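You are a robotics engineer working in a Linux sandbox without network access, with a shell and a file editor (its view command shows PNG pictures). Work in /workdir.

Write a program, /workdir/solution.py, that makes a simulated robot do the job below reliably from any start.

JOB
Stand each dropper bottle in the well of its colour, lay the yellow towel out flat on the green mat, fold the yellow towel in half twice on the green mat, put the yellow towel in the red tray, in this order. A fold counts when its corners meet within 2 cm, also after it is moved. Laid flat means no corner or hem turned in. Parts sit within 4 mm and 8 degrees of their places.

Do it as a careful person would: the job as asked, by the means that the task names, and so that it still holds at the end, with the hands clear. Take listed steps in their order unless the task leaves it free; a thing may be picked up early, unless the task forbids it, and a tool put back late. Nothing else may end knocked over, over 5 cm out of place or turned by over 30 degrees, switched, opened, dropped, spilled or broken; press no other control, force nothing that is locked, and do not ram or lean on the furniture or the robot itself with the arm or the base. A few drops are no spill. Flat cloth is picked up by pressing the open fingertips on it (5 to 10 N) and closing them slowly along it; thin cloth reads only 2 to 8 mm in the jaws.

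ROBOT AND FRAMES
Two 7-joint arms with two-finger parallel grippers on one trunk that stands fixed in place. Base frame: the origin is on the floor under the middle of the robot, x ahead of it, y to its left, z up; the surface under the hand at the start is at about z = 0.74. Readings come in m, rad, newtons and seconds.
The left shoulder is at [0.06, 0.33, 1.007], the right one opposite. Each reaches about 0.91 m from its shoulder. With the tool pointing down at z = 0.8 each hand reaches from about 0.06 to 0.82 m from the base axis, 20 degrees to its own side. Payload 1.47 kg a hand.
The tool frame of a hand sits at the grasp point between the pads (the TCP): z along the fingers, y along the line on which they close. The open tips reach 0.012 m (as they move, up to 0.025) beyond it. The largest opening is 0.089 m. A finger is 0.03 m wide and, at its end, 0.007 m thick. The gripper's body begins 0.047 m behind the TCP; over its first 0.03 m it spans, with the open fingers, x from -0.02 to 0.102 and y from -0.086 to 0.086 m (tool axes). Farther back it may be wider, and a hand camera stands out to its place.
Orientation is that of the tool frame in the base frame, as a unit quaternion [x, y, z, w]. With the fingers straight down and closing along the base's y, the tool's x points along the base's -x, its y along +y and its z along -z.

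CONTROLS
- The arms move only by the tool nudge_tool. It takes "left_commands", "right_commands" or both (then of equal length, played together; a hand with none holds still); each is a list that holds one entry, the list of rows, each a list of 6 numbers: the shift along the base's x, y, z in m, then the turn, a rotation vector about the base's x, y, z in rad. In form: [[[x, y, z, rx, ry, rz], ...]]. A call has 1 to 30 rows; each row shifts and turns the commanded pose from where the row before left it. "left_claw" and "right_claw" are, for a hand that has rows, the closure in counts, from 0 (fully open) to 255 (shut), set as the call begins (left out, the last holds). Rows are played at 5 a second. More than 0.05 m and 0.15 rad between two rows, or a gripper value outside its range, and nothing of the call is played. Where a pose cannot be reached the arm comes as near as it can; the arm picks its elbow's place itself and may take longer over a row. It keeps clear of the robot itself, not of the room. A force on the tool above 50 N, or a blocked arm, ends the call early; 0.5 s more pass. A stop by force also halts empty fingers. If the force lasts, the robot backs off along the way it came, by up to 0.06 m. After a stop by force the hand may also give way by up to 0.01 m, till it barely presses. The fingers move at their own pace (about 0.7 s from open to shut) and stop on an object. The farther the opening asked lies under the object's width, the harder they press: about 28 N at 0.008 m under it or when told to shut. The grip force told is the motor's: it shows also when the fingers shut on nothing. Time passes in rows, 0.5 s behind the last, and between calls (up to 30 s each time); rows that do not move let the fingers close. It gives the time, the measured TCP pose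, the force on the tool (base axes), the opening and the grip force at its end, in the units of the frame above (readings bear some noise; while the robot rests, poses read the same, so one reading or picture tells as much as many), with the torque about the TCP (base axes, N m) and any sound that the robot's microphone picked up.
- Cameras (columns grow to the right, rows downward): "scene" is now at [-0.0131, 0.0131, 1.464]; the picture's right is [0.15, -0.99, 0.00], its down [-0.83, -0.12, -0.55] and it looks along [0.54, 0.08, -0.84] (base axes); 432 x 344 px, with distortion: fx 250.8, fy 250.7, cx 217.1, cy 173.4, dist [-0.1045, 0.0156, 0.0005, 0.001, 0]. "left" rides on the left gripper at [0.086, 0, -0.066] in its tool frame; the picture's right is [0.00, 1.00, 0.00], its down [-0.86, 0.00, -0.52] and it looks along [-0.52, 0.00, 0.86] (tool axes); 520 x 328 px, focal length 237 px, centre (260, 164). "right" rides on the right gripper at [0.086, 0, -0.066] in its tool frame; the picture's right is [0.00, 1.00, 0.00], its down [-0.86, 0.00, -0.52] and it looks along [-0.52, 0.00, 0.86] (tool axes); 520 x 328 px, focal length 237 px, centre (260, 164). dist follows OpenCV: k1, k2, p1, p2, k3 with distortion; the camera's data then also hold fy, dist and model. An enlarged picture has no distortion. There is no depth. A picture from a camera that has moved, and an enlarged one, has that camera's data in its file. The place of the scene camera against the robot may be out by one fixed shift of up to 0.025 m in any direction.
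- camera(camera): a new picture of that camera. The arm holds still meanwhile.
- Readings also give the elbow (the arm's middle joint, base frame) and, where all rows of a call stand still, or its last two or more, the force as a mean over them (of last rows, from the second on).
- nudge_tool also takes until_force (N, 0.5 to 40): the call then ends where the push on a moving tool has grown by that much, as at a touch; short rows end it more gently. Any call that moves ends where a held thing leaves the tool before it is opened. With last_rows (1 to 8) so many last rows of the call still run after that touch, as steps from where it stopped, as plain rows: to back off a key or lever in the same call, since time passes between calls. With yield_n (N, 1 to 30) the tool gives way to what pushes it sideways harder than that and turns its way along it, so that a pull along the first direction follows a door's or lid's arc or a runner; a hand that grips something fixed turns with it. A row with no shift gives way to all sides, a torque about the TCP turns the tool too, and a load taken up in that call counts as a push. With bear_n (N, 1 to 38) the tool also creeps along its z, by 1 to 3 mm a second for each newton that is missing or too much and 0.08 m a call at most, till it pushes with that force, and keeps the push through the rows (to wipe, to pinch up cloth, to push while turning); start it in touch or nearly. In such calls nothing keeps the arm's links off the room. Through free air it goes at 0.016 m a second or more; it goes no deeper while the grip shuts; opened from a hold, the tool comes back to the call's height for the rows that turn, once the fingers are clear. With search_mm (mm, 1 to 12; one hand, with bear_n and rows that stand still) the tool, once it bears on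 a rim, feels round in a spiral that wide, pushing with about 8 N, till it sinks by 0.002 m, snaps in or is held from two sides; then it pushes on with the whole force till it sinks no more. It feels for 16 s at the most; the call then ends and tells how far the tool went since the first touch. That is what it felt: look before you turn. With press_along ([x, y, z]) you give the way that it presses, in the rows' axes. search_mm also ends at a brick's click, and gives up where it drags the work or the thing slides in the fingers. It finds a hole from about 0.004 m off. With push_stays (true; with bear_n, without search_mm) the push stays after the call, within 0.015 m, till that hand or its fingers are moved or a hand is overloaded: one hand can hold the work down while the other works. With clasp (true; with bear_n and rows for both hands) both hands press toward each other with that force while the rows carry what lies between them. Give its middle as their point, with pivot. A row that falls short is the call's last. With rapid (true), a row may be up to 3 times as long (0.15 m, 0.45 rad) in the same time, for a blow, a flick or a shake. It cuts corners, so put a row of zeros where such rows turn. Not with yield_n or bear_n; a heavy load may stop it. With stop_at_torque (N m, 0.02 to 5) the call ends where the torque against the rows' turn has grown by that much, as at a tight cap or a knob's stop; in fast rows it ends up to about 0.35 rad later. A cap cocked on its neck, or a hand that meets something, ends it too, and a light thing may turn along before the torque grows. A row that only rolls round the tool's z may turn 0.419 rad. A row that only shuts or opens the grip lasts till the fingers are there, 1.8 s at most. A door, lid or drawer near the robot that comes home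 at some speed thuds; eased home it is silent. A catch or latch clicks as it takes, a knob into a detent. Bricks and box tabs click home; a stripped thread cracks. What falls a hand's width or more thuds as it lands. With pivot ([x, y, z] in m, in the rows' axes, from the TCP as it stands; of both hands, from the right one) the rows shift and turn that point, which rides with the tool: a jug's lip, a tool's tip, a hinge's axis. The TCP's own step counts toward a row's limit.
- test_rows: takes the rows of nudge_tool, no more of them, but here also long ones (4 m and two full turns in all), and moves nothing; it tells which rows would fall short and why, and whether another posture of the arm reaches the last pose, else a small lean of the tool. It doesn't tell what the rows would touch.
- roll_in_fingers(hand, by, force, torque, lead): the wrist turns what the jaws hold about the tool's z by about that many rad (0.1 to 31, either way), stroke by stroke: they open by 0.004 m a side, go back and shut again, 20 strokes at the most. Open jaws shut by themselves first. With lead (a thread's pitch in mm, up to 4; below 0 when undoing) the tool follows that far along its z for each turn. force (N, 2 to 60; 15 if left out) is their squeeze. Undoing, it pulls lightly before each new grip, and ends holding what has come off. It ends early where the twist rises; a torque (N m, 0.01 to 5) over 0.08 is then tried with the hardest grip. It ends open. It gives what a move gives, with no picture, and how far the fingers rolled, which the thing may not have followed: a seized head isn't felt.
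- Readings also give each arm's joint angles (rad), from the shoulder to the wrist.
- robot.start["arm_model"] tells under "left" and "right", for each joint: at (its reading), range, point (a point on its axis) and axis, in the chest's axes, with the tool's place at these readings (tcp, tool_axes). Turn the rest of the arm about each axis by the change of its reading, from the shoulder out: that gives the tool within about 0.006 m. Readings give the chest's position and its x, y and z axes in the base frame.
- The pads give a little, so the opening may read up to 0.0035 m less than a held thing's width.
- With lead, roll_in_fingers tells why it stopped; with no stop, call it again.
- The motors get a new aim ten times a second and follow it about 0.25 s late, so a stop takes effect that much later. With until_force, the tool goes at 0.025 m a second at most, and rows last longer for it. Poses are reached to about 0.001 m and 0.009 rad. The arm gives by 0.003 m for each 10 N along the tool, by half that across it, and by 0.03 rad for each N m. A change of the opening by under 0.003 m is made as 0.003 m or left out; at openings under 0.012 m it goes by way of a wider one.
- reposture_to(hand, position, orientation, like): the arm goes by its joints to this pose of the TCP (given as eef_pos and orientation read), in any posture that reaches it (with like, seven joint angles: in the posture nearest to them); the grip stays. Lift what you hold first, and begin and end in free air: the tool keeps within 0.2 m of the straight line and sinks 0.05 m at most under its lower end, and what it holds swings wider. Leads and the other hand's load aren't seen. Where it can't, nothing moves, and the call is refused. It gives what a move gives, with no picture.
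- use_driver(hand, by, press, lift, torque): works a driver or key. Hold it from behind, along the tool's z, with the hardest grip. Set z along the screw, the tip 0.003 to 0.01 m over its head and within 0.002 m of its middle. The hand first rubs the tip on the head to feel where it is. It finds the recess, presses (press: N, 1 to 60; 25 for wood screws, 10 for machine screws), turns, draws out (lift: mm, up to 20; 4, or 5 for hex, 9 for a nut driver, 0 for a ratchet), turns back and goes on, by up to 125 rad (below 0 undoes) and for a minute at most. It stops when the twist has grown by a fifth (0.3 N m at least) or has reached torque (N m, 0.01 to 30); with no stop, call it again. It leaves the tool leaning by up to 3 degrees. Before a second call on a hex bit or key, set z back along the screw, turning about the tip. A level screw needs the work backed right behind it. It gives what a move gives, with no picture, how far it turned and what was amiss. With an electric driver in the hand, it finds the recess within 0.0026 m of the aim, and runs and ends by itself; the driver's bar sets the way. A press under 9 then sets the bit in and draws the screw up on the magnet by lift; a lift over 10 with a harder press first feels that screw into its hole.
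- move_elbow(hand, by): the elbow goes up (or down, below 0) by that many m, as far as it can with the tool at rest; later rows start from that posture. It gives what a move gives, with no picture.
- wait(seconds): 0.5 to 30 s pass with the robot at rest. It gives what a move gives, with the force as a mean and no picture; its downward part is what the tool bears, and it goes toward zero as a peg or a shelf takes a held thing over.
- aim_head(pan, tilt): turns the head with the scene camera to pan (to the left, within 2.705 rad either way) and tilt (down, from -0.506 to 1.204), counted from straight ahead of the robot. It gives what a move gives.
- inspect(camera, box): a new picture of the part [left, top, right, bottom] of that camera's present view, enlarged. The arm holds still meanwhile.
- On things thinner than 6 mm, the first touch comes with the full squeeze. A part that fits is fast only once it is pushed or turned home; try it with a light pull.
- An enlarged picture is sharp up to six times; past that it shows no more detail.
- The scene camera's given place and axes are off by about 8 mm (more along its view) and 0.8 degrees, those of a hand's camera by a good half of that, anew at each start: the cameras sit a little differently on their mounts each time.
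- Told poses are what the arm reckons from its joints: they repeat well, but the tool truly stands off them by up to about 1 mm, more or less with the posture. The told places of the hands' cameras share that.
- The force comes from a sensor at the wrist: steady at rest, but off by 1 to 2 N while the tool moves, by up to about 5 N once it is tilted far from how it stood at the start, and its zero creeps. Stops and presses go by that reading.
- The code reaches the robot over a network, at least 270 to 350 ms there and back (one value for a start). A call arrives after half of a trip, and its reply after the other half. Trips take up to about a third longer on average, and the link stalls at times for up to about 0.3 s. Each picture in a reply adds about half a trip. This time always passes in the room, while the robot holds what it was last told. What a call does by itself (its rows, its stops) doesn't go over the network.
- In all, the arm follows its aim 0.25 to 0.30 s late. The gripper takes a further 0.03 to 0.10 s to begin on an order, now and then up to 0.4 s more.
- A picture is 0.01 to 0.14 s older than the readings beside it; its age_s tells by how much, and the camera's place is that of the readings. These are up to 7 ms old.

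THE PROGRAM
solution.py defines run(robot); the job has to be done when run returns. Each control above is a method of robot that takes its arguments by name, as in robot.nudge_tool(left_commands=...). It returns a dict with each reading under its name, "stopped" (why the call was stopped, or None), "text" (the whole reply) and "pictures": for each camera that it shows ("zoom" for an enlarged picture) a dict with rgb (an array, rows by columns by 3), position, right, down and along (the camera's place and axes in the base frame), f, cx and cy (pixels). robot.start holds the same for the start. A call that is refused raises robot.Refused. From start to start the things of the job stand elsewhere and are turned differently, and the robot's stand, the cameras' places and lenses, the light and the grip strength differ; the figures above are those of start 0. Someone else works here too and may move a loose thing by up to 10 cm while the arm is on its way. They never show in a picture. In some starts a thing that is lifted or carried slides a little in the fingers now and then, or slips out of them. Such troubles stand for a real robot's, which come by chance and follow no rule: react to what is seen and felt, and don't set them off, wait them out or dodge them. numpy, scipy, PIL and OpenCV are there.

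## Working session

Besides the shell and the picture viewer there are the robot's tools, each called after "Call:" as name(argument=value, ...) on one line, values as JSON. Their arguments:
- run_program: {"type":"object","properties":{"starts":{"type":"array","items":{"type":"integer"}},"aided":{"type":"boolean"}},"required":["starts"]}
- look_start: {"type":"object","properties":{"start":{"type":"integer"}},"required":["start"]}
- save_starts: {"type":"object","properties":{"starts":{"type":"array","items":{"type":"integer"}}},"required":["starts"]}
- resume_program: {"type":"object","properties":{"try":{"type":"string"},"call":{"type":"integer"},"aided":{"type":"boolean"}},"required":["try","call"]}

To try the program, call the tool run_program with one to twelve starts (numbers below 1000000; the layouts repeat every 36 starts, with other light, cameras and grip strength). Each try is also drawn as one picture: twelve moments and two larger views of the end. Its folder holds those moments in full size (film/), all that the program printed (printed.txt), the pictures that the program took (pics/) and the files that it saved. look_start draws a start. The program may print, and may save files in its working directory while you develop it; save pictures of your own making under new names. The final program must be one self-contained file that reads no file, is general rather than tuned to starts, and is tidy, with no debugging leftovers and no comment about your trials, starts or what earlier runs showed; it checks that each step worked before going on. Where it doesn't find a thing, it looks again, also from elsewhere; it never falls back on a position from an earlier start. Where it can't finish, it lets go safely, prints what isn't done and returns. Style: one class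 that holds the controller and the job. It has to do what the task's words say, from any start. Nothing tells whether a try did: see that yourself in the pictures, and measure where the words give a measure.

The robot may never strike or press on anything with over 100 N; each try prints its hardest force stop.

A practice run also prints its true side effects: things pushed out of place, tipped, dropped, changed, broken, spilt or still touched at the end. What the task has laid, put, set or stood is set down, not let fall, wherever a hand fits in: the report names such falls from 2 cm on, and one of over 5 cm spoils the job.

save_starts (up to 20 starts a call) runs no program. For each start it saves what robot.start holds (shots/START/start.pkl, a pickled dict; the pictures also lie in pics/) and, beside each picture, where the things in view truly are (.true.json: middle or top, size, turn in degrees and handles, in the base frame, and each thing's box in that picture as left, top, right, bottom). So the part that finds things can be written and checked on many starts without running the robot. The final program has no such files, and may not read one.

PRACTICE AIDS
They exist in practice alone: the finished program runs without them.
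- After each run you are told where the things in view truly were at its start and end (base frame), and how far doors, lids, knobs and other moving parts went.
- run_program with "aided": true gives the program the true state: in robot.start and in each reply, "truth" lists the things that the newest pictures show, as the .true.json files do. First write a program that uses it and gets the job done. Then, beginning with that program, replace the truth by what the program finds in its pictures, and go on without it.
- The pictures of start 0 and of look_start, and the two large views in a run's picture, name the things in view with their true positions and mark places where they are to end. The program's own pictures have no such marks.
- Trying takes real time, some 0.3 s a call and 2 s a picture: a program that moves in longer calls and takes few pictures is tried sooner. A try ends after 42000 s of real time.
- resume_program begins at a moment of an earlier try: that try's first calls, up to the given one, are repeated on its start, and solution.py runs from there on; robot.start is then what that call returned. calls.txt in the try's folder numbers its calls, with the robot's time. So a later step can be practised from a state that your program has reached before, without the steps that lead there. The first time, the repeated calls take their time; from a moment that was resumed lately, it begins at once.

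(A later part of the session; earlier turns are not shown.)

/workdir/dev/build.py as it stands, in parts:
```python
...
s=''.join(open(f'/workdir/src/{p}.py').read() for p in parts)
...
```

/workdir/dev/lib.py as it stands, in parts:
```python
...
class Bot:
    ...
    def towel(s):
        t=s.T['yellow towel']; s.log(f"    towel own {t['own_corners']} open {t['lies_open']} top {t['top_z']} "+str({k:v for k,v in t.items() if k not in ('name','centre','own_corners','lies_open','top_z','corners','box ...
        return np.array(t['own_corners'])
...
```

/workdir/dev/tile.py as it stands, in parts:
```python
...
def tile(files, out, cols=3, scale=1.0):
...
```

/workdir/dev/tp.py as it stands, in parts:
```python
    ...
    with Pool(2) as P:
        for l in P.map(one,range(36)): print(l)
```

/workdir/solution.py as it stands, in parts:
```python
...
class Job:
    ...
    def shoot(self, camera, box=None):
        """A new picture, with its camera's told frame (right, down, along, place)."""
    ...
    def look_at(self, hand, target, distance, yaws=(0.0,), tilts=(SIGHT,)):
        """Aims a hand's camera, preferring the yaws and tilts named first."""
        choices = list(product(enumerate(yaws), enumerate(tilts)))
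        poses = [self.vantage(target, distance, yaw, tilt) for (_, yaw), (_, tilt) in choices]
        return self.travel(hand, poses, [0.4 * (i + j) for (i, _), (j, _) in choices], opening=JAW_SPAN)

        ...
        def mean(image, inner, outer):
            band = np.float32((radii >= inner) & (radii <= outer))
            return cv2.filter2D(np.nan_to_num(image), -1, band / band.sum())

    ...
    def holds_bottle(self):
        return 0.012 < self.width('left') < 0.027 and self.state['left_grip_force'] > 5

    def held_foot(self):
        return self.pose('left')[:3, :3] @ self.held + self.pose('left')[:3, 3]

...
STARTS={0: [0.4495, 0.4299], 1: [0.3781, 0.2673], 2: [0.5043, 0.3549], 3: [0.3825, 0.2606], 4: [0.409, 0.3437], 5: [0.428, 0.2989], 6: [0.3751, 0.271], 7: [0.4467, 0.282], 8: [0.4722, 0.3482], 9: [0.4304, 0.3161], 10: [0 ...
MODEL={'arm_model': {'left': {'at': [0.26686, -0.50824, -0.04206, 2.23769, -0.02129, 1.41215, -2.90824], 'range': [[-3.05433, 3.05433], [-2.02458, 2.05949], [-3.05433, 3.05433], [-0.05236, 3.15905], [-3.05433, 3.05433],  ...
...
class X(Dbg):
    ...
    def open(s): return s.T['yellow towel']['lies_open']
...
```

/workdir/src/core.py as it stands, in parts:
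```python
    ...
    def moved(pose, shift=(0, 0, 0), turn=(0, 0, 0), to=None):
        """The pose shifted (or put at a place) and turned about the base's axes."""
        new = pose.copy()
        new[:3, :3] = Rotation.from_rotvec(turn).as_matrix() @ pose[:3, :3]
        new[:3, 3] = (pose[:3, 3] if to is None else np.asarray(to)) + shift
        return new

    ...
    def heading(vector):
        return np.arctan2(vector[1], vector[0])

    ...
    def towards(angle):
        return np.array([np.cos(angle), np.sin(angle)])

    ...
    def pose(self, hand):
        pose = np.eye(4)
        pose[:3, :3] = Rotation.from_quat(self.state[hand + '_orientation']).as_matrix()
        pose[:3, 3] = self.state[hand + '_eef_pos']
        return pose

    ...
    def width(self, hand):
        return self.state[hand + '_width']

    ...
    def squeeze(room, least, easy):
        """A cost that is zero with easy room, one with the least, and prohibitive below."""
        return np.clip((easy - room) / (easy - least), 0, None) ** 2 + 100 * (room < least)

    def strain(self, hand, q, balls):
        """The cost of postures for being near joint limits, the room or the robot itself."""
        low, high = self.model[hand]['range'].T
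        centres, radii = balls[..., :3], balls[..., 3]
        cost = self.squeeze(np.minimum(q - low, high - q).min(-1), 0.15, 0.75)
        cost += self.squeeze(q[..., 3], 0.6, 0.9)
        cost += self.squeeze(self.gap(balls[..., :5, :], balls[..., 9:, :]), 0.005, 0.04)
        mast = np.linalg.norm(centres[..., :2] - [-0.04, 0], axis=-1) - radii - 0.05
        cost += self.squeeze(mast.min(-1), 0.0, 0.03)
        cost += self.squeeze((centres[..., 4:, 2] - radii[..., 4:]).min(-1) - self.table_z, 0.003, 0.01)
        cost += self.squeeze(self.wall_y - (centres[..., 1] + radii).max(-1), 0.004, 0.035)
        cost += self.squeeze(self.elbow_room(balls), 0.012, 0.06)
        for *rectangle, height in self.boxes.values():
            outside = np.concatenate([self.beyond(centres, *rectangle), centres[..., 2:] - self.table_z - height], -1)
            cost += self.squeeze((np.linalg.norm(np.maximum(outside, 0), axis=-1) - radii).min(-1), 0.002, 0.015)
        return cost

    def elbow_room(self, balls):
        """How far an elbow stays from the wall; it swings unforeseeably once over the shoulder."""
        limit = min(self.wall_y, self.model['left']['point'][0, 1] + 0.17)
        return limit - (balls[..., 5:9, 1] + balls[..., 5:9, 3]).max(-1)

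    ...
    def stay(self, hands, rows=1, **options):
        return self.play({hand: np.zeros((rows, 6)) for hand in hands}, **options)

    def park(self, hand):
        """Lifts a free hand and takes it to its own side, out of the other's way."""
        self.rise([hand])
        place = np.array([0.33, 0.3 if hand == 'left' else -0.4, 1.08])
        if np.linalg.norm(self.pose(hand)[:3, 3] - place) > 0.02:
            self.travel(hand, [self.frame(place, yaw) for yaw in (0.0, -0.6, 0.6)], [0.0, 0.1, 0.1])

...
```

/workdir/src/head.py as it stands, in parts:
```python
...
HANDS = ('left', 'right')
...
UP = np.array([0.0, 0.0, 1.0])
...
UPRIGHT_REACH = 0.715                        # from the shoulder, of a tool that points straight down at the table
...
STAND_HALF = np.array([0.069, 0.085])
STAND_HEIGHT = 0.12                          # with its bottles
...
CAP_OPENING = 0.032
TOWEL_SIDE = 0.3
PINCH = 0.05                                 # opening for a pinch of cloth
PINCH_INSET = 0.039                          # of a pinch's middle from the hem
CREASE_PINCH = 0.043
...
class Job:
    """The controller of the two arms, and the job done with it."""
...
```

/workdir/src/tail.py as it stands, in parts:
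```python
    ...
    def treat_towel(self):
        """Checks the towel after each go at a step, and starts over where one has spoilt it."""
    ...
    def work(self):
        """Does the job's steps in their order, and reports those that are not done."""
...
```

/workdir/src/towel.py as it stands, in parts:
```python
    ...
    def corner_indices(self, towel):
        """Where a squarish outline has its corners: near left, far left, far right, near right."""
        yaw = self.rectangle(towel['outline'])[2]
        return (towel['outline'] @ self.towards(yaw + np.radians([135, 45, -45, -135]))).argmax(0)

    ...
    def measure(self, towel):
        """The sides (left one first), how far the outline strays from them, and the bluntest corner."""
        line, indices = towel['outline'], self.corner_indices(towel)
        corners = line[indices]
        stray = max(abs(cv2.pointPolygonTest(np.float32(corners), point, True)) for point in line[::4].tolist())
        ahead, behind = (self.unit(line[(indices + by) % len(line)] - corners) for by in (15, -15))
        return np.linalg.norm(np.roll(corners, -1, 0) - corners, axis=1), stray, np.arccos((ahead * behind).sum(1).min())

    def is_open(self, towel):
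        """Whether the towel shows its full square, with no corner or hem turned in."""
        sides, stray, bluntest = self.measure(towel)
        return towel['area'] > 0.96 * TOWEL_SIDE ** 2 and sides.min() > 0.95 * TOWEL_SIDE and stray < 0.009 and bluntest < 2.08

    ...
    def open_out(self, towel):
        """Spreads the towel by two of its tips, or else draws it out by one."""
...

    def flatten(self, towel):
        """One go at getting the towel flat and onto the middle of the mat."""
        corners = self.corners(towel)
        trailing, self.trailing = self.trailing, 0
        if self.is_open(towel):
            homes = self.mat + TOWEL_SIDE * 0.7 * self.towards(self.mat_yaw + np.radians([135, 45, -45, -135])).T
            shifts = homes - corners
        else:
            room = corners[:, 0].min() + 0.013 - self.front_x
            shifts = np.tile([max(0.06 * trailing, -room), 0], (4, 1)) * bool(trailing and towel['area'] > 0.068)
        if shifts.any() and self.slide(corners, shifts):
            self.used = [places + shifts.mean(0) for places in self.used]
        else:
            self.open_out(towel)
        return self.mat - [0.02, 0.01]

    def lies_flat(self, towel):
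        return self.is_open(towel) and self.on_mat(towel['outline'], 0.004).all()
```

```bash
cd /workdir; python3 - <<'E'
p='/workdir/src/towel.py'; s=open(p).read()
def rep(a,b):
    global s
    assert s.count(a)==1,(s.count(a),a); s=s.replace(a,b)
def between(a,b,new):
    global s
    i=s.index(a); k=s.index(b,i) if b else len(s); s=s[:i]+new+s[k:]
between("    def flatten(self","    def lies_flat",'''    def slide_shifts(self, towel, corners):
        """How the corners are best slid: onto the mat's middle, on to unroll a hem, or back into reach."""
        if self.is_open(towel):
            return self.mat + TOWEL_SIDE * 0.7 * self.towards(self.mat_yaw + CORNER_ANGLES).T - corners
        way = self.trailing or -(corners[:, 0].max() > UPRIGHT_REACH + 0.07) * 1.0
        run = max(0.06 * way, min(self.front_x - 0.013 - corners[:, 0].min(), 0))
        return np.tile([run, 0], (4, 1)) if towel['area'] > 0.068 and abs(run) > 0.025 else None

    def flatten(self, towel):
        """One go at getting the towel flat and onto the middle of the mat."""
        corners = self.corners(towel)
        shifts, self.trailing = self.slide_shifts(towel, corners), 0
        if shifts is not None and self.slide(corners, shifts):
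            self.used = [places + shifts.mean(0) for places in self.used]
        else:
            self.open_out(towel)
        return self.mat - [0.02, 0.01]

''')
rep("self.towards(yaw + np.radians([135, 45, -45, -135]))","self.towards(yaw + CORNER_ANGLES)")
rep("way = self.trailing or -(corners[:, 0].max() > UPRIGHT_REACH + 0.07) * 1.0","way = self.trailing or (-1 if corners[:, 0].max() > UPRIGHT_REACH + 0.07 else 0)")
open(p,'w').write(s)
p='/workdir/src/head.py'; s=open(p).read()
rep("TOWEL_SIDE = 0.3\n","TOWEL_SIDE = 0.3\nCORNER_ANGLES = np.radians([135, 45, -45, -135])  # near left, far left, far right, near right\n")
open(p,'w').write(s)
p='/workdir/src/core.py'; s=open(p).read()
rep("self.squeeze(self.elbow_room(balls), 0.012, 0.06)","self.squeeze(self.elbow_room(balls), 0.012, 0.08)")
open(p,'w').write(s)
p='/workdir/src/towel.py'; s=open(p).read()
rep('''"""Where a squarish outline has its corners: near left, far left, far right, near right."""''','''"""Where a squarish outline has its corners."""''')
open(p,'w').write(s)
E
cat > dev/dbg.py <<'E'
import time, pickle, traceback
def which(robot): return min(STARTS,key=lambda k:np.abs(np.array(STARTS[k])-robot.start['left_eef_pos'][:2]).sum())
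NAMES='white black brown pink purple blue teal green yellow orange red'.split()
class Halt(BaseException): pass
def r3(x): return np.round(x,3).tolist()
def mm(x): return np.round(np.multiply(x,1000),1).tolist()
class Dbg(Job):
    LIMIT=9000
    def __init__(s, robot):
        s.T={}; s.n=0; s.t0=time.time(); s.npic=0
        for k,v in MODEL.items(): robot.start.setdefault(k,v)
        s.note(robot.start); s.k=which(robot)
        Job.__init__(s,robot)
    def note(s,o):
        for t in o.get('truth',[]) or []: s.T.setdefault(t['name'],{}).update(t)
    def log(s,m):
        with open('log.txt','a') as f: f.write(str(m)+'\n')
    def late(s):
        if time.time()-s.t0>s.LIMIT: raise Halt
    def call(s,control,**kw):
        s.n+=1
        try: o=Job.call(s,control,**kw)
        except s.robot.Refused as e: s.log(f'   ({s.n} {control}) REFUSED {str(e)[:200]}'); raise
        s.note(o)
        if control in ('nudge_tool','reposture_to','move_elbow'):
            with open('joints.txt','a') as f: f.write(repr((s.n,control,{k:v for k,v in o.items() if k.startswith(('left_','right_','time'))},{k:(v if 'commands' not in k else (len(v[0]),r3(np.sum(v[0],0)))) for k,v in kw.items()}))+'\n')
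        extra=[l[:130] for l in o['text'].split('\n') if not l.startswith(('time:','left_','right_','chest','head pan','left joints','right joints','taken','hardest press','stops so far')) and 'as much as was asked' not in l]
        if extra and control!='inspect': s.log(f"   ({s.n} {control}) "+' / '.join(extra))
        return o
    def say(s,msg,hands=()):
        out=f"[{s.n} t={s.state['time']:.0f} r={time.time()-s.t0:.0f}] {msg}"
        for k in hands: out+=f" | {k[0]} {r3(s.state[k+'_eef_pos'])} F{s.state[k+'_ft_force']} w{s.state[k+'_width']}"
        s.log(out)
    def truth(s):
        t=s.T.get('yellow towel')
        if not t: return ''
        C=np.array(t['own_corners']); D=np.linalg.norm(C[:,None]-C,axis=2)
        return f"open {t['lies_open']} top {t['top_z']} gaps {np.round(np.sort(D[np.triu_indices(4,1)])*1000).astype(int).tolist()}"
    def keep(s,name,**data):
        s.npic+=1
        for k,v in data.items():
            if isinstance(v,dict) and 'tones' in v: data[k]={a:b for a,b in v.items() if a!='tones' and isinstance(a,str)}
            if isinstance(v,dict) and 'picture' in v: data[k]=dict(v,picture={a:b for a,b in v['picture'].items() if a!='tones'})
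        pickle.dump(dict(data,truth={k:dict(v) for k,v in s.T.items()},mount=s.mount,mat=s.mat,n=s.n,state={k:v for k,v in s.state.items() if k not in ('pictures','truth')}),open(f'd{s.npic:03d}_{name}.pkl','wb'))
    def plan(s,choices):
        t=time.process_time(); p=Job.plan(s,choices)
        if p is None: s.log(f'   plan FAILED {[(h,len(c[0])) for h,c in choices.items()]}')
        elif max(o['cost'] for o in p.values())>3: s.log('   plan '+str({h:(int(o['index']),round(float(o['cost']),2),bool(o['by_joints'])) for h,o in p.items()})+f' cpu {time.process_time()-t:.1f}')
        return p
    def adopt(s,geo,mount):
        s.mat,s.mat_size,s.mat_yaw,s.mat_z,s.wall_y=[np.array(g) if isinstance(g,list) else g for g in geo]; s.mount={h:np.array(m) for h,m in mount.items()}; m=s.mat; s.table_z=s.mat_z-0.002
        s.front_x=m[0]-0.228; s.stand=np.array([*(m+[.12,.275]),.74]); s.stand_yaw=0.; s.clutter=0.03
        s.boxes={'stand':(s.stand,0.,STAND_HALF,STAND_HEIGHT)}
    def survey(s):
        r=Job.survey(s); s.say(f'survey {r} {r3(s.mat)} {s.wall_y-s.mat[1]:.3f} {s.front_x-s.mat[0]:.3f}'); return r
    # bottles
    def enlarge(s,hand,points):
        p=Job.enlarge(s,hand,points)
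        if hand=='left': s.keep('zoom',pic=p,stand=s.stand)
        return p
    def tb(s,w): t=s.T.get(NAMES[w]+' dropper bottle',dict(centre=[0,0,0],tilt=-1)); return np.array(t['centre']),t['tilt']
    def aim_at_bottle(s,w):
        f=Job.aim_at_bottle(s,w); s.say(f"aim {NAMES[w]} "+('NONE' if f is None else f"err {mm((f-s.tb(w)[0])[:2])} moved {mm((f-s.feet[w])[:2])}")+f" tilt {np.arccos(-s.pose('left')[2,2]):.2f}"); return f
    def aim_at_well(s,w,reach):
        old=s.stand; f=Job.aim_at_well(s,w,reach)
        if f is None or reach<0.005: s.say(f"  well shift {mm((s.stand-old)[:2])} "+('NONE' if f is None else '')+f" foot-true {mm(s.held_foot()+0.0385*UP-s.tb(w)[0])} tilt {s.tb(w)[1]} w {s.width('left')}")
        return f
    def sink(s,d,v):
        z=s.pose('left')[2,3]; r=Job.sink(s,d,v)
        if r: s.say(f"  touch after {(z-s.pose('left')[2,3])*1000:.1f}/{d*1000:.0f}")
        return r
    def rack_bottle(s,w,plan):
        r=Job.rack_bottle(s,w,plan)
        if not r: s.say(f'FAILED {NAMES[w]} {s.tb(w)}',['left'])
        s.late(); return r
    def survey_stand(s):
        s.late(); r=Job.survey_stand(s); s.say(f'stand {r} {None if s.stand is None else (r3(s.stand[:2]-s.mat),round(s.stand_yaw,3))}'); return r
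    def survey_bottles(s,wells,f):
        Job.survey_bottles(s,wells,f); s.say(f'found {len(s.feet)}+{len(s.fallen)}/{len(wells)} '+str({NAMES[w]:round(1000*float(np.linalg.norm((f-s.tb(w)[0])[:2]))) for w,f in s.feet.items()})+str({NAMES[w]:(r3(f+0.0385*a),s.tb(w)) for w,(f,a) in s.fallen.items()}))
    def aim_at_fallen(s,w):
        r=Job.aim_at_fallen(s,w); s.say(f"aim fallen {NAMES[w]} "+('NONE' if r is None else f"err {mm(r[0]+0.0385*r[1]-s.tb(w)[0])} axis {np.degrees(s.heading(r[1])):.0f}")+f" {s.T.get(NAMES[w]+' dropper bottle')}"); return r
    def right_bottle(s,w):
        r=Job.right_bottle(s,w); s.say(f"righted {NAMES[w]} {r} standing {w in s.feet}"); return r
    def filled_wells(s):
        r=Job.filled_wells(s); s.say(f'filled {sorted(r)} racked {sorted(s.racked)}'); return r
    def rack_bottles(s):
        r=Job.rack_bottles(s); s.say(f'BOTTLES {r} bias {mm(s.bias)}'); return r
    # towel
    def see_towel(s,c):
        t=Job.see_towel(s,c)
        if t:
            sd,st,bl=s.measure(t); s.say(f"seen area {t['area']:.4f} at {r3(t['middle']-s.mat)} {np.round(sd*1000).astype(int).tolist()} stray {st*1000:.1f} blunt {bl:.2f} "+''.join(n for n,f in (('OPEN ',s.is_open),('FLAT ',s.lies_flat),('HALF ',s.is_halved),('QUART ',s.is_quartered),('STOWED ',s.is_stowed)) if f(t))+'| '+s.truth())
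            s.keep('towel',towel=t,geo=(s.mat,s.mat_size,s.mat_yaw,s.mat_z,s.wall_y),tray=(s.tray,s.tray_yaw))
        else: s.say('seen NONE '+s.truth())
        s.late(); return t
    def find_tray(s):
        r=Job.find_tray(s); s.say(f"tray {r} {None if s.tray is None else r3(s.tray)} {s.T.get('red tray',{}).get('top')}"); return r
    def pinch(s,grips,width=PINCH):
        n=s.n; r=Job.pinch(s,grips,width); s.say(f"  pinch {r} calls {s.n-n} "+str({h[0]:s.width(h) for h in grips})); return r
    def spread_plan(s,towel,pair):
        p,w=Job.spread_plan(s,towel,pair)
        if p: p['left']['pair']=pair
        return p,w
    def spread(s,plan,way):
        a,b=plan['left']['pair']; C=np.array(s.T['yellow towel']['own_corners'])[:,:2] if 'yellow towel' in s.T else np.zeros((4,2)); nm=lambda t:'abcd'[np.linalg.norm(C-t['place'],axis=1).argmin()]+str(round(1000*float(np.linalg.norm(C-t['place'],axis=1).min())))
        s.say(f"SPREAD {nm(a)} {nm(b)} apart {np.linalg.norm(a['place']-b['place']):.3f} way {way}"); s.keep('marks',marks=[a['place'],b['place']])
        r=Job.spread(s,plan,way)
        if not r: s.say('  spread FAILED',HANDS)
        return r
    def trail(s,g,i):
        r=Job.trail(s,g,i); s.say(f'TRAIL {r}'); return r
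    def fetch(s,t): s.say('FETCH'); return Job.fetch(s,t)
    def slide(s,c,sh):
        r=Job.slide(s,c,sh); s.say(f'SLIDE {r} {r3(sh.mean(0))}'); return r
    def give_up(s,hands): s.say('  give up',hands); Job.give_up(s,hands)
    def fold_once(s,t): s.say('FOLD1'); return Job.fold_once(s,t)
    def fold_again(s,t): s.say('FOLD2'); return Job.fold_again(s,t)
    def take_ridge(s,path):
        n=s.n; r=Job.take_ridge(s,path); s.say(f'  ridge {r} calls {s.n-n}',HANDS); return r
    def stow(s,t):
        s.say('STOW'); return Job.stow(s,t)
    def stow_plan(s,a,b):
        p=Job.stow_plan(s,a,b)
        if p: q=p['right']['path']; s.say(f"  lean {np.arcsin(abs(q[1][2,0])):.2f} way {np.degrees(s.heading((q[5]-q[3])[:2,3])):.0f}")
        return p
    def go(s): s.work()
def run(robot):
    b=X(robot)
    try: b.go()
    except Halt: b.say('HALT')
    except Exception: b.log(traceback.format_exc()); print(traceback.format_exc()[-600:])
E
cat > dev/x10.py <<'E'
BOTTLES={21:(2,6,9),5:(1,5),13:(3,8),30:(0,4,7)}
class X(Dbg):
    LIMIT=6300
    drop=None
    def rack_bottle(s,w,plan):
        s.drop=w if w in s.drops else None
        return Dbg.rack_bottle(s,w,plan)
    def move(s,paths,*a,**k):
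        if s.drop is not None and s.holds_bottle():
            s.drops.remove(s.drop); ang=2.1*s.drop; s.drop=None; p=s.pose('left')
            Job.move(s,{'left':[s.moved(p,0.04*UP),s.moved(p,0.04*UP,0.5*p[:3,1]*(1 if np.sin(ang)>0 else -1))]}); s.stay(['left'],opening=0.032); s.stay(['left'],opening=0.01); s.say('DROPPED'); return False
        return Job.move(s,paths,*a,**k)
    def stow(s,t):
        c=s.corners(t)[1]
        for yaws,tilts in (((2.2,2.6,1.8,3.0),(-0.85,-0.6)),((-0.8,-0.4,-1.2),(1.1,0.9))):
            if s.look_at('left',[*(c-[0.03,0]),s.mat_z],0.24,yaws,tilts): s.keep('side',pic=Job.enlarge(s,'left',np.array([[*(c+d),s.mat_z] for d in ([.04,.03],[-.1,.03],[.04,-.06],[-.1,-.06])])))
        s.park('left')
        return Dbg.stow(s,t)
    def lay_fold(s,plan):
        for h in HANDS: s.keep('grip',pic=s.shoot(h))
        r=Job.lay_fold(s,plan); s.say(f'  laid {r}'); return r
    def go(s):
        s.drops=list(BOTTLES.get(s.k,()))
        s.survey()
        if s.k in BOTTLES:
            if not s.rack_bottles(): return
        else:
            s.stand=np.array([*(s.mat+[.12,.275]),.74]); s.stand_yaw=0.
            s.boxes['zone']=(s.mat+[-0.015,0.335],0.,np.array([0.205,0.14]),0.09)
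        while True:
            s.treat_towel(); s.say(f'DONE {s.done}')
            if s.done<5 or time.time()-s.t0>s.LIMIT-1200: return
E
python3 dev/build.py dev/x10.py; python3 -m pyflakes solution.py 2>/dev/null | head; cd dev; sed -i 's/range(36))/(0,4,5,18,17,24,1))/' tp.py;  OMP_NUM_THREADS=1 python3 tp.py
```

```text
 0 [0.46  0.075]  f1:0.1+0.3 f2:0.7+0.9 stow:0.7,lean0.00 way-57/33 x0.70
 4 [0.66  0.125]  f1:0.1+0.3 f2:1.6+0.5 stow:2.1,lean0.54 way-76/14 x0.84
 5 [0.41  0.025]  f1:0.1+0.3 f2:0.9+0.4 stow:0.3,lean0.00 way-95/-5 x0.58
18 [0.71  0.025]  f1:0.1+0.2 f2:0.6+1.9 stow:3.1,lean0.74 way-82/8 x0.90
17 [0.66  0.025]  f1:0.1+0.2 f2:0.6+0.9 stow:1.9,lean0.54 way-90/0 x0.84
24 [0.51  0.125]  f1:0.1+0.4 f2:0.6+1.0 stow:1.9,lean0.30 way-57/33 x0.77
 1 [0.61  0.025]  f1:0.1+0.1 f2:0.7+1.0 stow:2.3,lean0.54 way-61/29 x0.79
```

```bash
cd /workdir; ls; wc -l src/* dev/x10.py dev/dbg.py; cat dev/x10.py
```

```text
dev
m0.png
m1.png
pics
runs
shots
solution.py
src
start0
v.png
   476 src/bottles.py
   367 src/core.py
   172 src/fold.py
    90 src/head.py
   123 src/survey.py
    43 src/tail.py
   385 src/towel.py
    89 src/vision.py
    32 dev/x10.py
   131 dev/dbg.py
  1908 total
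BOTTLES={21:(2,6,9),5:(1,5),13:(3,8),30:(0,4,7)}
class X(Dbg):
    LIMIT=6300
    drop=None
    def rack_bottle(s,w,plan):
        s.drop=w if w in s.drops else None
        return Dbg.rack_bottle(s,w,plan)
    def move(s,paths,*a,**k):
        if s.drop is not None and s.holds_bottle():
            s.drops.remove(s.drop); ang=2.1*s.drop; s.drop=None; p=s.pose('left')
            Job.move(s,{'left':[s.moved(p,0.04*UP),s.moved(p,0.04*UP,0.5*p[:3,1]*(1 if np.sin(ang)>0 else -1))]}); s.stay(['left'],opening=0.032); s.stay(['left'],opening=0.01); s.say('DROPPED'); return False
        return Job.move(s,paths,*a,**k)
    def stow(s,t):
        c=s.corners(t)[1]
        for yaws,tilts in (((2.2,2.6,1.8,3.0),(-0.85,-0.6)),((-0.8,-0.4,-1.2),(1.1,0.9))):
            if s.look_at('left',[*(c-[0.03,0]),s.mat_z],0.24,yaws,tilts): s.keep('side',pic=Job.enlarge(s,'left',np.array([[*(c+d),s.mat_z] for d in ([.04,.03],[-.1,.03],[.04,-.06],[-.1,-.06])])))
        s.park('left')
        return Dbg.stow(s,t)
    def lay_fold(s,plan):
        for h in HANDS: s.keep('grip',pic=s.shoot(h))
        r=Job.lay_fold(s,plan); s.say(f'  laid {r}'); return r
    def go(s):
        s.drops=list(BOTTLES.get(s.k,()))
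        s.survey()
        if s.k in BOTTLES:
            if not s.rack_bottles(): return
        else:
            s.stand=np.array([*(s.mat+[.12,.275]),.74]); s.stand_yaw=0.
            s.boxes['zone']=(s.mat+[-0.015,0.335],0.,np.array([0.205,0.14]),0.09)
        while True:
            s.treat_towel(); s.say(f'DONE {s.done}')
            if s.done<5 or time.time()-s.t0>s.LIMIT-1200: return
```

```bash
cd /workdir; cat dev/dbg.py; cat dev/build.py
```

```text
import time, pickle, traceback
def which(robot): return min(STARTS,key=lambda k:np.abs(np.array(STARTS[k])-robot.start['left_eef_pos'][:2]).sum())
NAMES='white black brown pink purple blue teal green yellow orange red'.split()
class Halt(BaseException): pass
def r3(x): return np.round(x,3).tolist()
def mm(x): return np.round(np.multiply(x,1000),1).tolist()
class Dbg(Job):
    LIMIT=9000
    def __init__(s, robot):
        s.T={}; s.n=0; s.t0=time.time(); s.npic=0
        for k,v in MODEL.items(): robot.start.setdefault(k,v)
        s.note(robot.start); s.k=which(robot)
        Job.__init__(s,robot)
    def note(s,o):
        for t in o.get('truth',[]) or []: s.T.setdefault(t['name'],{}).update(t)
    def log(s,m):
        with open('log.txt','a') as f: f.write(str(m)+'\n')
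    def late(s):
        if time.time()-s.t0>s.LIMIT: raise Halt
    def call(s,control,**kw):
        s.n+=1
        try: o=Job.call(s,control,**kw)
        except s.robot.Refused as e: s.log(f'   ({s.n} {control}) REFUSED {str(e)[:200]}'); raise
        s.note(o)
        if control in ('nudge_tool','reposture_to','move_elbow'):
            with open('joints.txt','a') as f: f.write(repr((s.n,control,{k:v for k,v in o.items() if k.startswith(('left_','right_','time'))},{k:(v if 'commands' not in k else (len(v[0]),r3(np.sum(v[0],0)))) for k,v in kw.items()}))+'\n')
        extra=[l[:130] for l in o['text'].split('\n') if not l.startswith(('time:','left_','right_','chest','head pan','left joints','right joints','taken','hardest press','stops so far')) and 'as much as was asked' not in l]
        if extra and control!='inspect': s.log(f"   ({s.n} {control}) "+' / '.join(extra))
        return o
    def say(s,msg,hands=()):
        out=f"[{s.n} t={s.state['time']:.0f} r={time.time()-s.t0:.0f}] {msg}"
        for k in hands: out+=f" | {k[0]} {r3(s.state[k+'_eef_pos'])} F{s.state[k+'_ft_force']} w{s.state[k+'_width']}"
        s.log(out)
    def truth(s):
        t=s.T.get('yellow towel')
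        if not t: return ''
        C=np.array(t['own_corners']); D=np.linalg.norm(C[:,None]-C,axis=2)
        return f"open {t['lies_open']} top {t['top_z']} gaps {np.round(np.sort(D[np.triu_indices(4,1)])*1000).astype(int).tolist()}"
    def keep(s,name,**data):
        s.npic+=1
        for k,v in data.items():
            if isinstance(v,dict) and 'tones' in v: data[k]={a:b for a,b in v.items() if a!='tones' and isinstance(a,str)}
            if isinstance(v,dict) and 'picture' in v: data[k]=dict(v,picture={a:b for a,b in v['picture'].items() if a!='tones'})
        pickle.dump(dict(data,truth={k:dict(v) for k,v in s.T.items()},mount=s.mount,mat=s.mat,n=s.n,state={k:v for k,v in s.state.items() if k not in ('pictures','truth')}),open(f'd{s.npic:03d}_{name}.pkl','wb'))
    def plan(s,choices):
        t=time.process_time(); p=Job.plan(s,choices)
        if p is None: s.log(f'   plan FAILED {[(h,len(c[0])) for h,c in choices.items()]}')
        elif max(o['cost'] for o in p.values())>3: s.log('   plan '+str({h:(int(o['index']),round(float(o['cost']),2),bool(o['by_joints'])) for h,o in p.items()})+f' cpu {time.process_time()-t:.1f}')
        return p
    def adopt(s,geo,mount):
        s.mat,s.mat_size,s.mat_yaw,s.mat_z,s.wall_y=[np.array(g) if isinstance(g,list) else g for g in geo]; s.mount={h:np.array(m) for h,m in mount.items()}; m=s.mat; s.table_z=s.mat_z-0.002
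        s.front_x=m[0]-0.228; s.stand=np.array([*(m+[.12,.275]),.74]); s.stand_yaw=0.; s.clutter=0.03
        s.boxes={'stand':(s.stand,0.,STAND_HALF,STAND_HEIGHT)}
    def survey(s):
        r=Job.survey(s); s.say(f'survey {r} {r3(s.mat)} {s.wall_y-s.mat[1]:.3f} {s.front_x-s.mat[0]:.3f}'); return r
    # bottles
    def enlarge(s,hand,points):
        p=Job.enlarge(s,hand,points)
        if hand=='left': s.keep('zoom',pic=p,stand=s.stand)
        return p
    def tb(s,w): t=s.T.get(NAMES[w]+' dropper bottle',dict(centre=[0,0,0],tilt=-1)); return np.array(t['centre']),t['tilt']
    def aim_at_bottle(s,w):
        f=Job.aim_at_bottle(s,w); s.say(f"aim {NAMES[w]} "+('NONE' if f is None else f"err {mm((f-s.tb(w)[0])[:2])} moved {mm((f-s.feet[w])[:2])}")+f" tilt {np.arccos(-s.pose('left')[2,2]):.2f}"); return f
    def aim_at_well(s,w,reach):
        old=s.stand; f=Job.aim_at_well(s,w,reach)
        if f is None or reach<0.005: s.say(f"  well shift {mm((s.stand-old)[:2])} "+('NONE' if f is None else '')+f" foot-true {mm(s.held_foot()+0.0385*UP-s.tb(w)[0])} tilt {s.tb(w)[1]} w {s.width('left')}")
        return f
    def sink(s,d,v):
        z=s.pose('left')[2,3]; r=Job.sink(s,d,v)
        if r: s.say(f"  touch after {(z-s.pose('left')[2,3])*1000:.1f}/{d*1000:.0f}")
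        return r
    def rack_bottle(s,w,plan):
        r=Job.rack_bottle(s,w,plan)
        if not r: s.say(f'FAILED {NAMES[w]} {s.tb(w)}',['left'])
        s.late(); return r
    def survey_stand(s):
        s.late(); r=Job.survey_stand(s); s.say(f'stand {r} {None if s.stand is None else (r3(s.stand[:2]-s.mat),round(s.stand_yaw,3))}'); return r
    def survey_bottles(s,wells,f):
        Job.survey_bottles(s,wells,f); s.say(f'found {len(s.feet)}+{len(s.fallen)}/{len(wells)} '+str({NAMES[w]:round(1000*float(np.linalg.norm((f-s.tb(w)[0])[:2]))) for w,f in s.feet.items()})+str({NAMES[w]:(r3(f+0.0385*a),s.tb(w)) for w,(f,a) in s.fallen.items()}))
    def aim_at_fallen(s,w):
        r=Job.aim_at_fallen(s,w); s.say(f"aim fallen {NAMES[w]} "+('NONE' if r is None else f"err {mm(r[0]+0.0385*r[1]-s.tb(w)[0])} axis {np.degrees(s.heading(r[1])):.0f}")+f" {s.T.get(NAMES[w]+' dropper bottle')}"); return r
    def right_bottle(s,w):
        r=Job.right_bottle(s,w); s.say(f"righted {NAMES[w]} {r} standing {w in s.feet}"); return r
    def filled_wells(s):
        r=Job.filled_wells(s); s.say(f'filled {sorted(r)} racked {sorted(s.racked)}'); return r
    def rack_bottles(s):
        r=Job.rack_bottles(s); s.say(f'BOTTLES {r} bias {mm(s.bias)}'); return r
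    # towel
    def see_towel(s,c):
        t=Job.see_towel(s,c)
        if t:
            sd,st,bl=s.measure(t); s.say(f"seen area {t['area']:.4f} at {r3(t['middle']-s.mat)} {np.round(sd*1000).astype(int).tolist()} stray {st*1000:.1f} blunt {bl:.2f} "+''.join(n for n,f in (('OPEN ',s.is_open),('FLAT ',s.lies_flat),('HALF ',s.is_halved),('QUART ',s.is_quartered),('STOWED ',s.is_stowed)) if f(t))+'| '+s.truth())
            s.keep('towel',towel=t,geo=(s.mat,s.mat_size,s.mat_yaw,s.mat_z,s.wall_y),tray=(s.tray,s.tray_yaw))
        else: s.say('seen NONE '+s.truth())
        s.late(); return t
    def find_tray(s):
        r=Job.find_tray(s); s.say(f"tray {r} {None if s.tray is None else r3(s.tray)} {s.T.get('red tray',{}).get('top')}"); return r
    def pinch(s,grips,width=PINCH):
        n=s.n; r=Job.pinch(s,grips,width); s.say(f"  pinch {r} calls {s.n-n} "+str({h[0]:s.width(h) for h in grips})); return r
    def spread_plan(s,towel,pair):
        p,w=Job.spread_plan(s,towel,pair)
        if p: p['left']['pair']=pair
        return p,w
    def spread(s,plan,way):
        a,b=plan['left']['pair']; C=np.array(s.T['yellow towel']['own_corners'])[:,:2] if 'yellow towel' in s.T else np.zeros((4,2)); nm=lambda t:'abcd'[np.linalg.norm(C-t['place'],axis=1).argmin()]+str(round(1000*float(np.linalg.norm(C-t['place'],axis=1).min())))
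        s.say(f"SPREAD {nm(a)} {nm(b)} apart {np.linalg.norm(a['place']-b['place']):.3f} way {way}"); s.keep('marks',marks=[a['place'],b['place']])
        r=Job.spread(s,plan,way)
        if not r: s.say('  spread FAILED',HANDS)
        return r
    def trail(s,g,i):
        r=Job.trail(s,g,i); s.say(f'TRAIL {r}'); return r
    def fetch(s,t): s.say('FETCH'); return Job.fetch(s,t)
    def slide(s,c,sh):
        r=Job.slide(s,c,sh); s.say(f'SLIDE {r} {r3(sh.mean(0))}'); return r
    def give_up(s,hands): s.say('  give up',hands); Job.give_up(s,hands)
    def fold_once(s,t): s.say('FOLD1'); return Job.fold_once(s,t)
    def fold_again(s,t): s.say('FOLD2'); return Job.fold_again(s,t)
    def take_ridge(s,path):
        n=s.n; r=Job.take_ridge(s,path); s.say(f'  ridge {r} calls {s.n-n}',HANDS); return r
    def stow(s,t):
        s.say('STOW'); return Job.stow(s,t)
    def stow_plan(s,a,b):
        p=Job.stow_plan(s,a,b)
        if p: q=p['right']['path']; s.say(f"  lean {np.arcsin(abs(q[1][2,0])):.2f} way {np.degrees(s.heading((q[5]-q[3])[:2,3])):.0f}")
        return p
    def go(s): s.work()
def run(robot):
    b=X(robot)
    try: b.go()
    except Halt: b.say('HALT')
    except Exception: b.log(traceback.format_exc()); print(traceback.format_exc()[-600:])
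import sys,pickle,os
parts=[p for p in ('head','core','vision','survey','bottles','towel','fold','tail') if os.path.exists(f'/workdir/src/{p}.py')]
s=''.join(open(f'/workdir/src/{p}.py').read() for p in parts)
if len(sys.argv)>1:
    tab={k:pickle.load(open(f'/workdir/shots/{k}/start.pkl','rb'))['left_eef_pos'][:2] for k in range(36)}
    d=pickle.load(open('/workdir/shots/3/start.pkl','rb'))
    s+=f"\n\nSTARTS={tab}\nMODEL={ {k:d[k] for k in ('arm_model','chest position')} }\n"
    s+=open('/workdir/dev/dbg.py').read()
    for f in sys.argv[1:]: s+=open(f).read()
open('/workdir/solution.py','w').write(s)
compile(s,'solution.py','exec')
```

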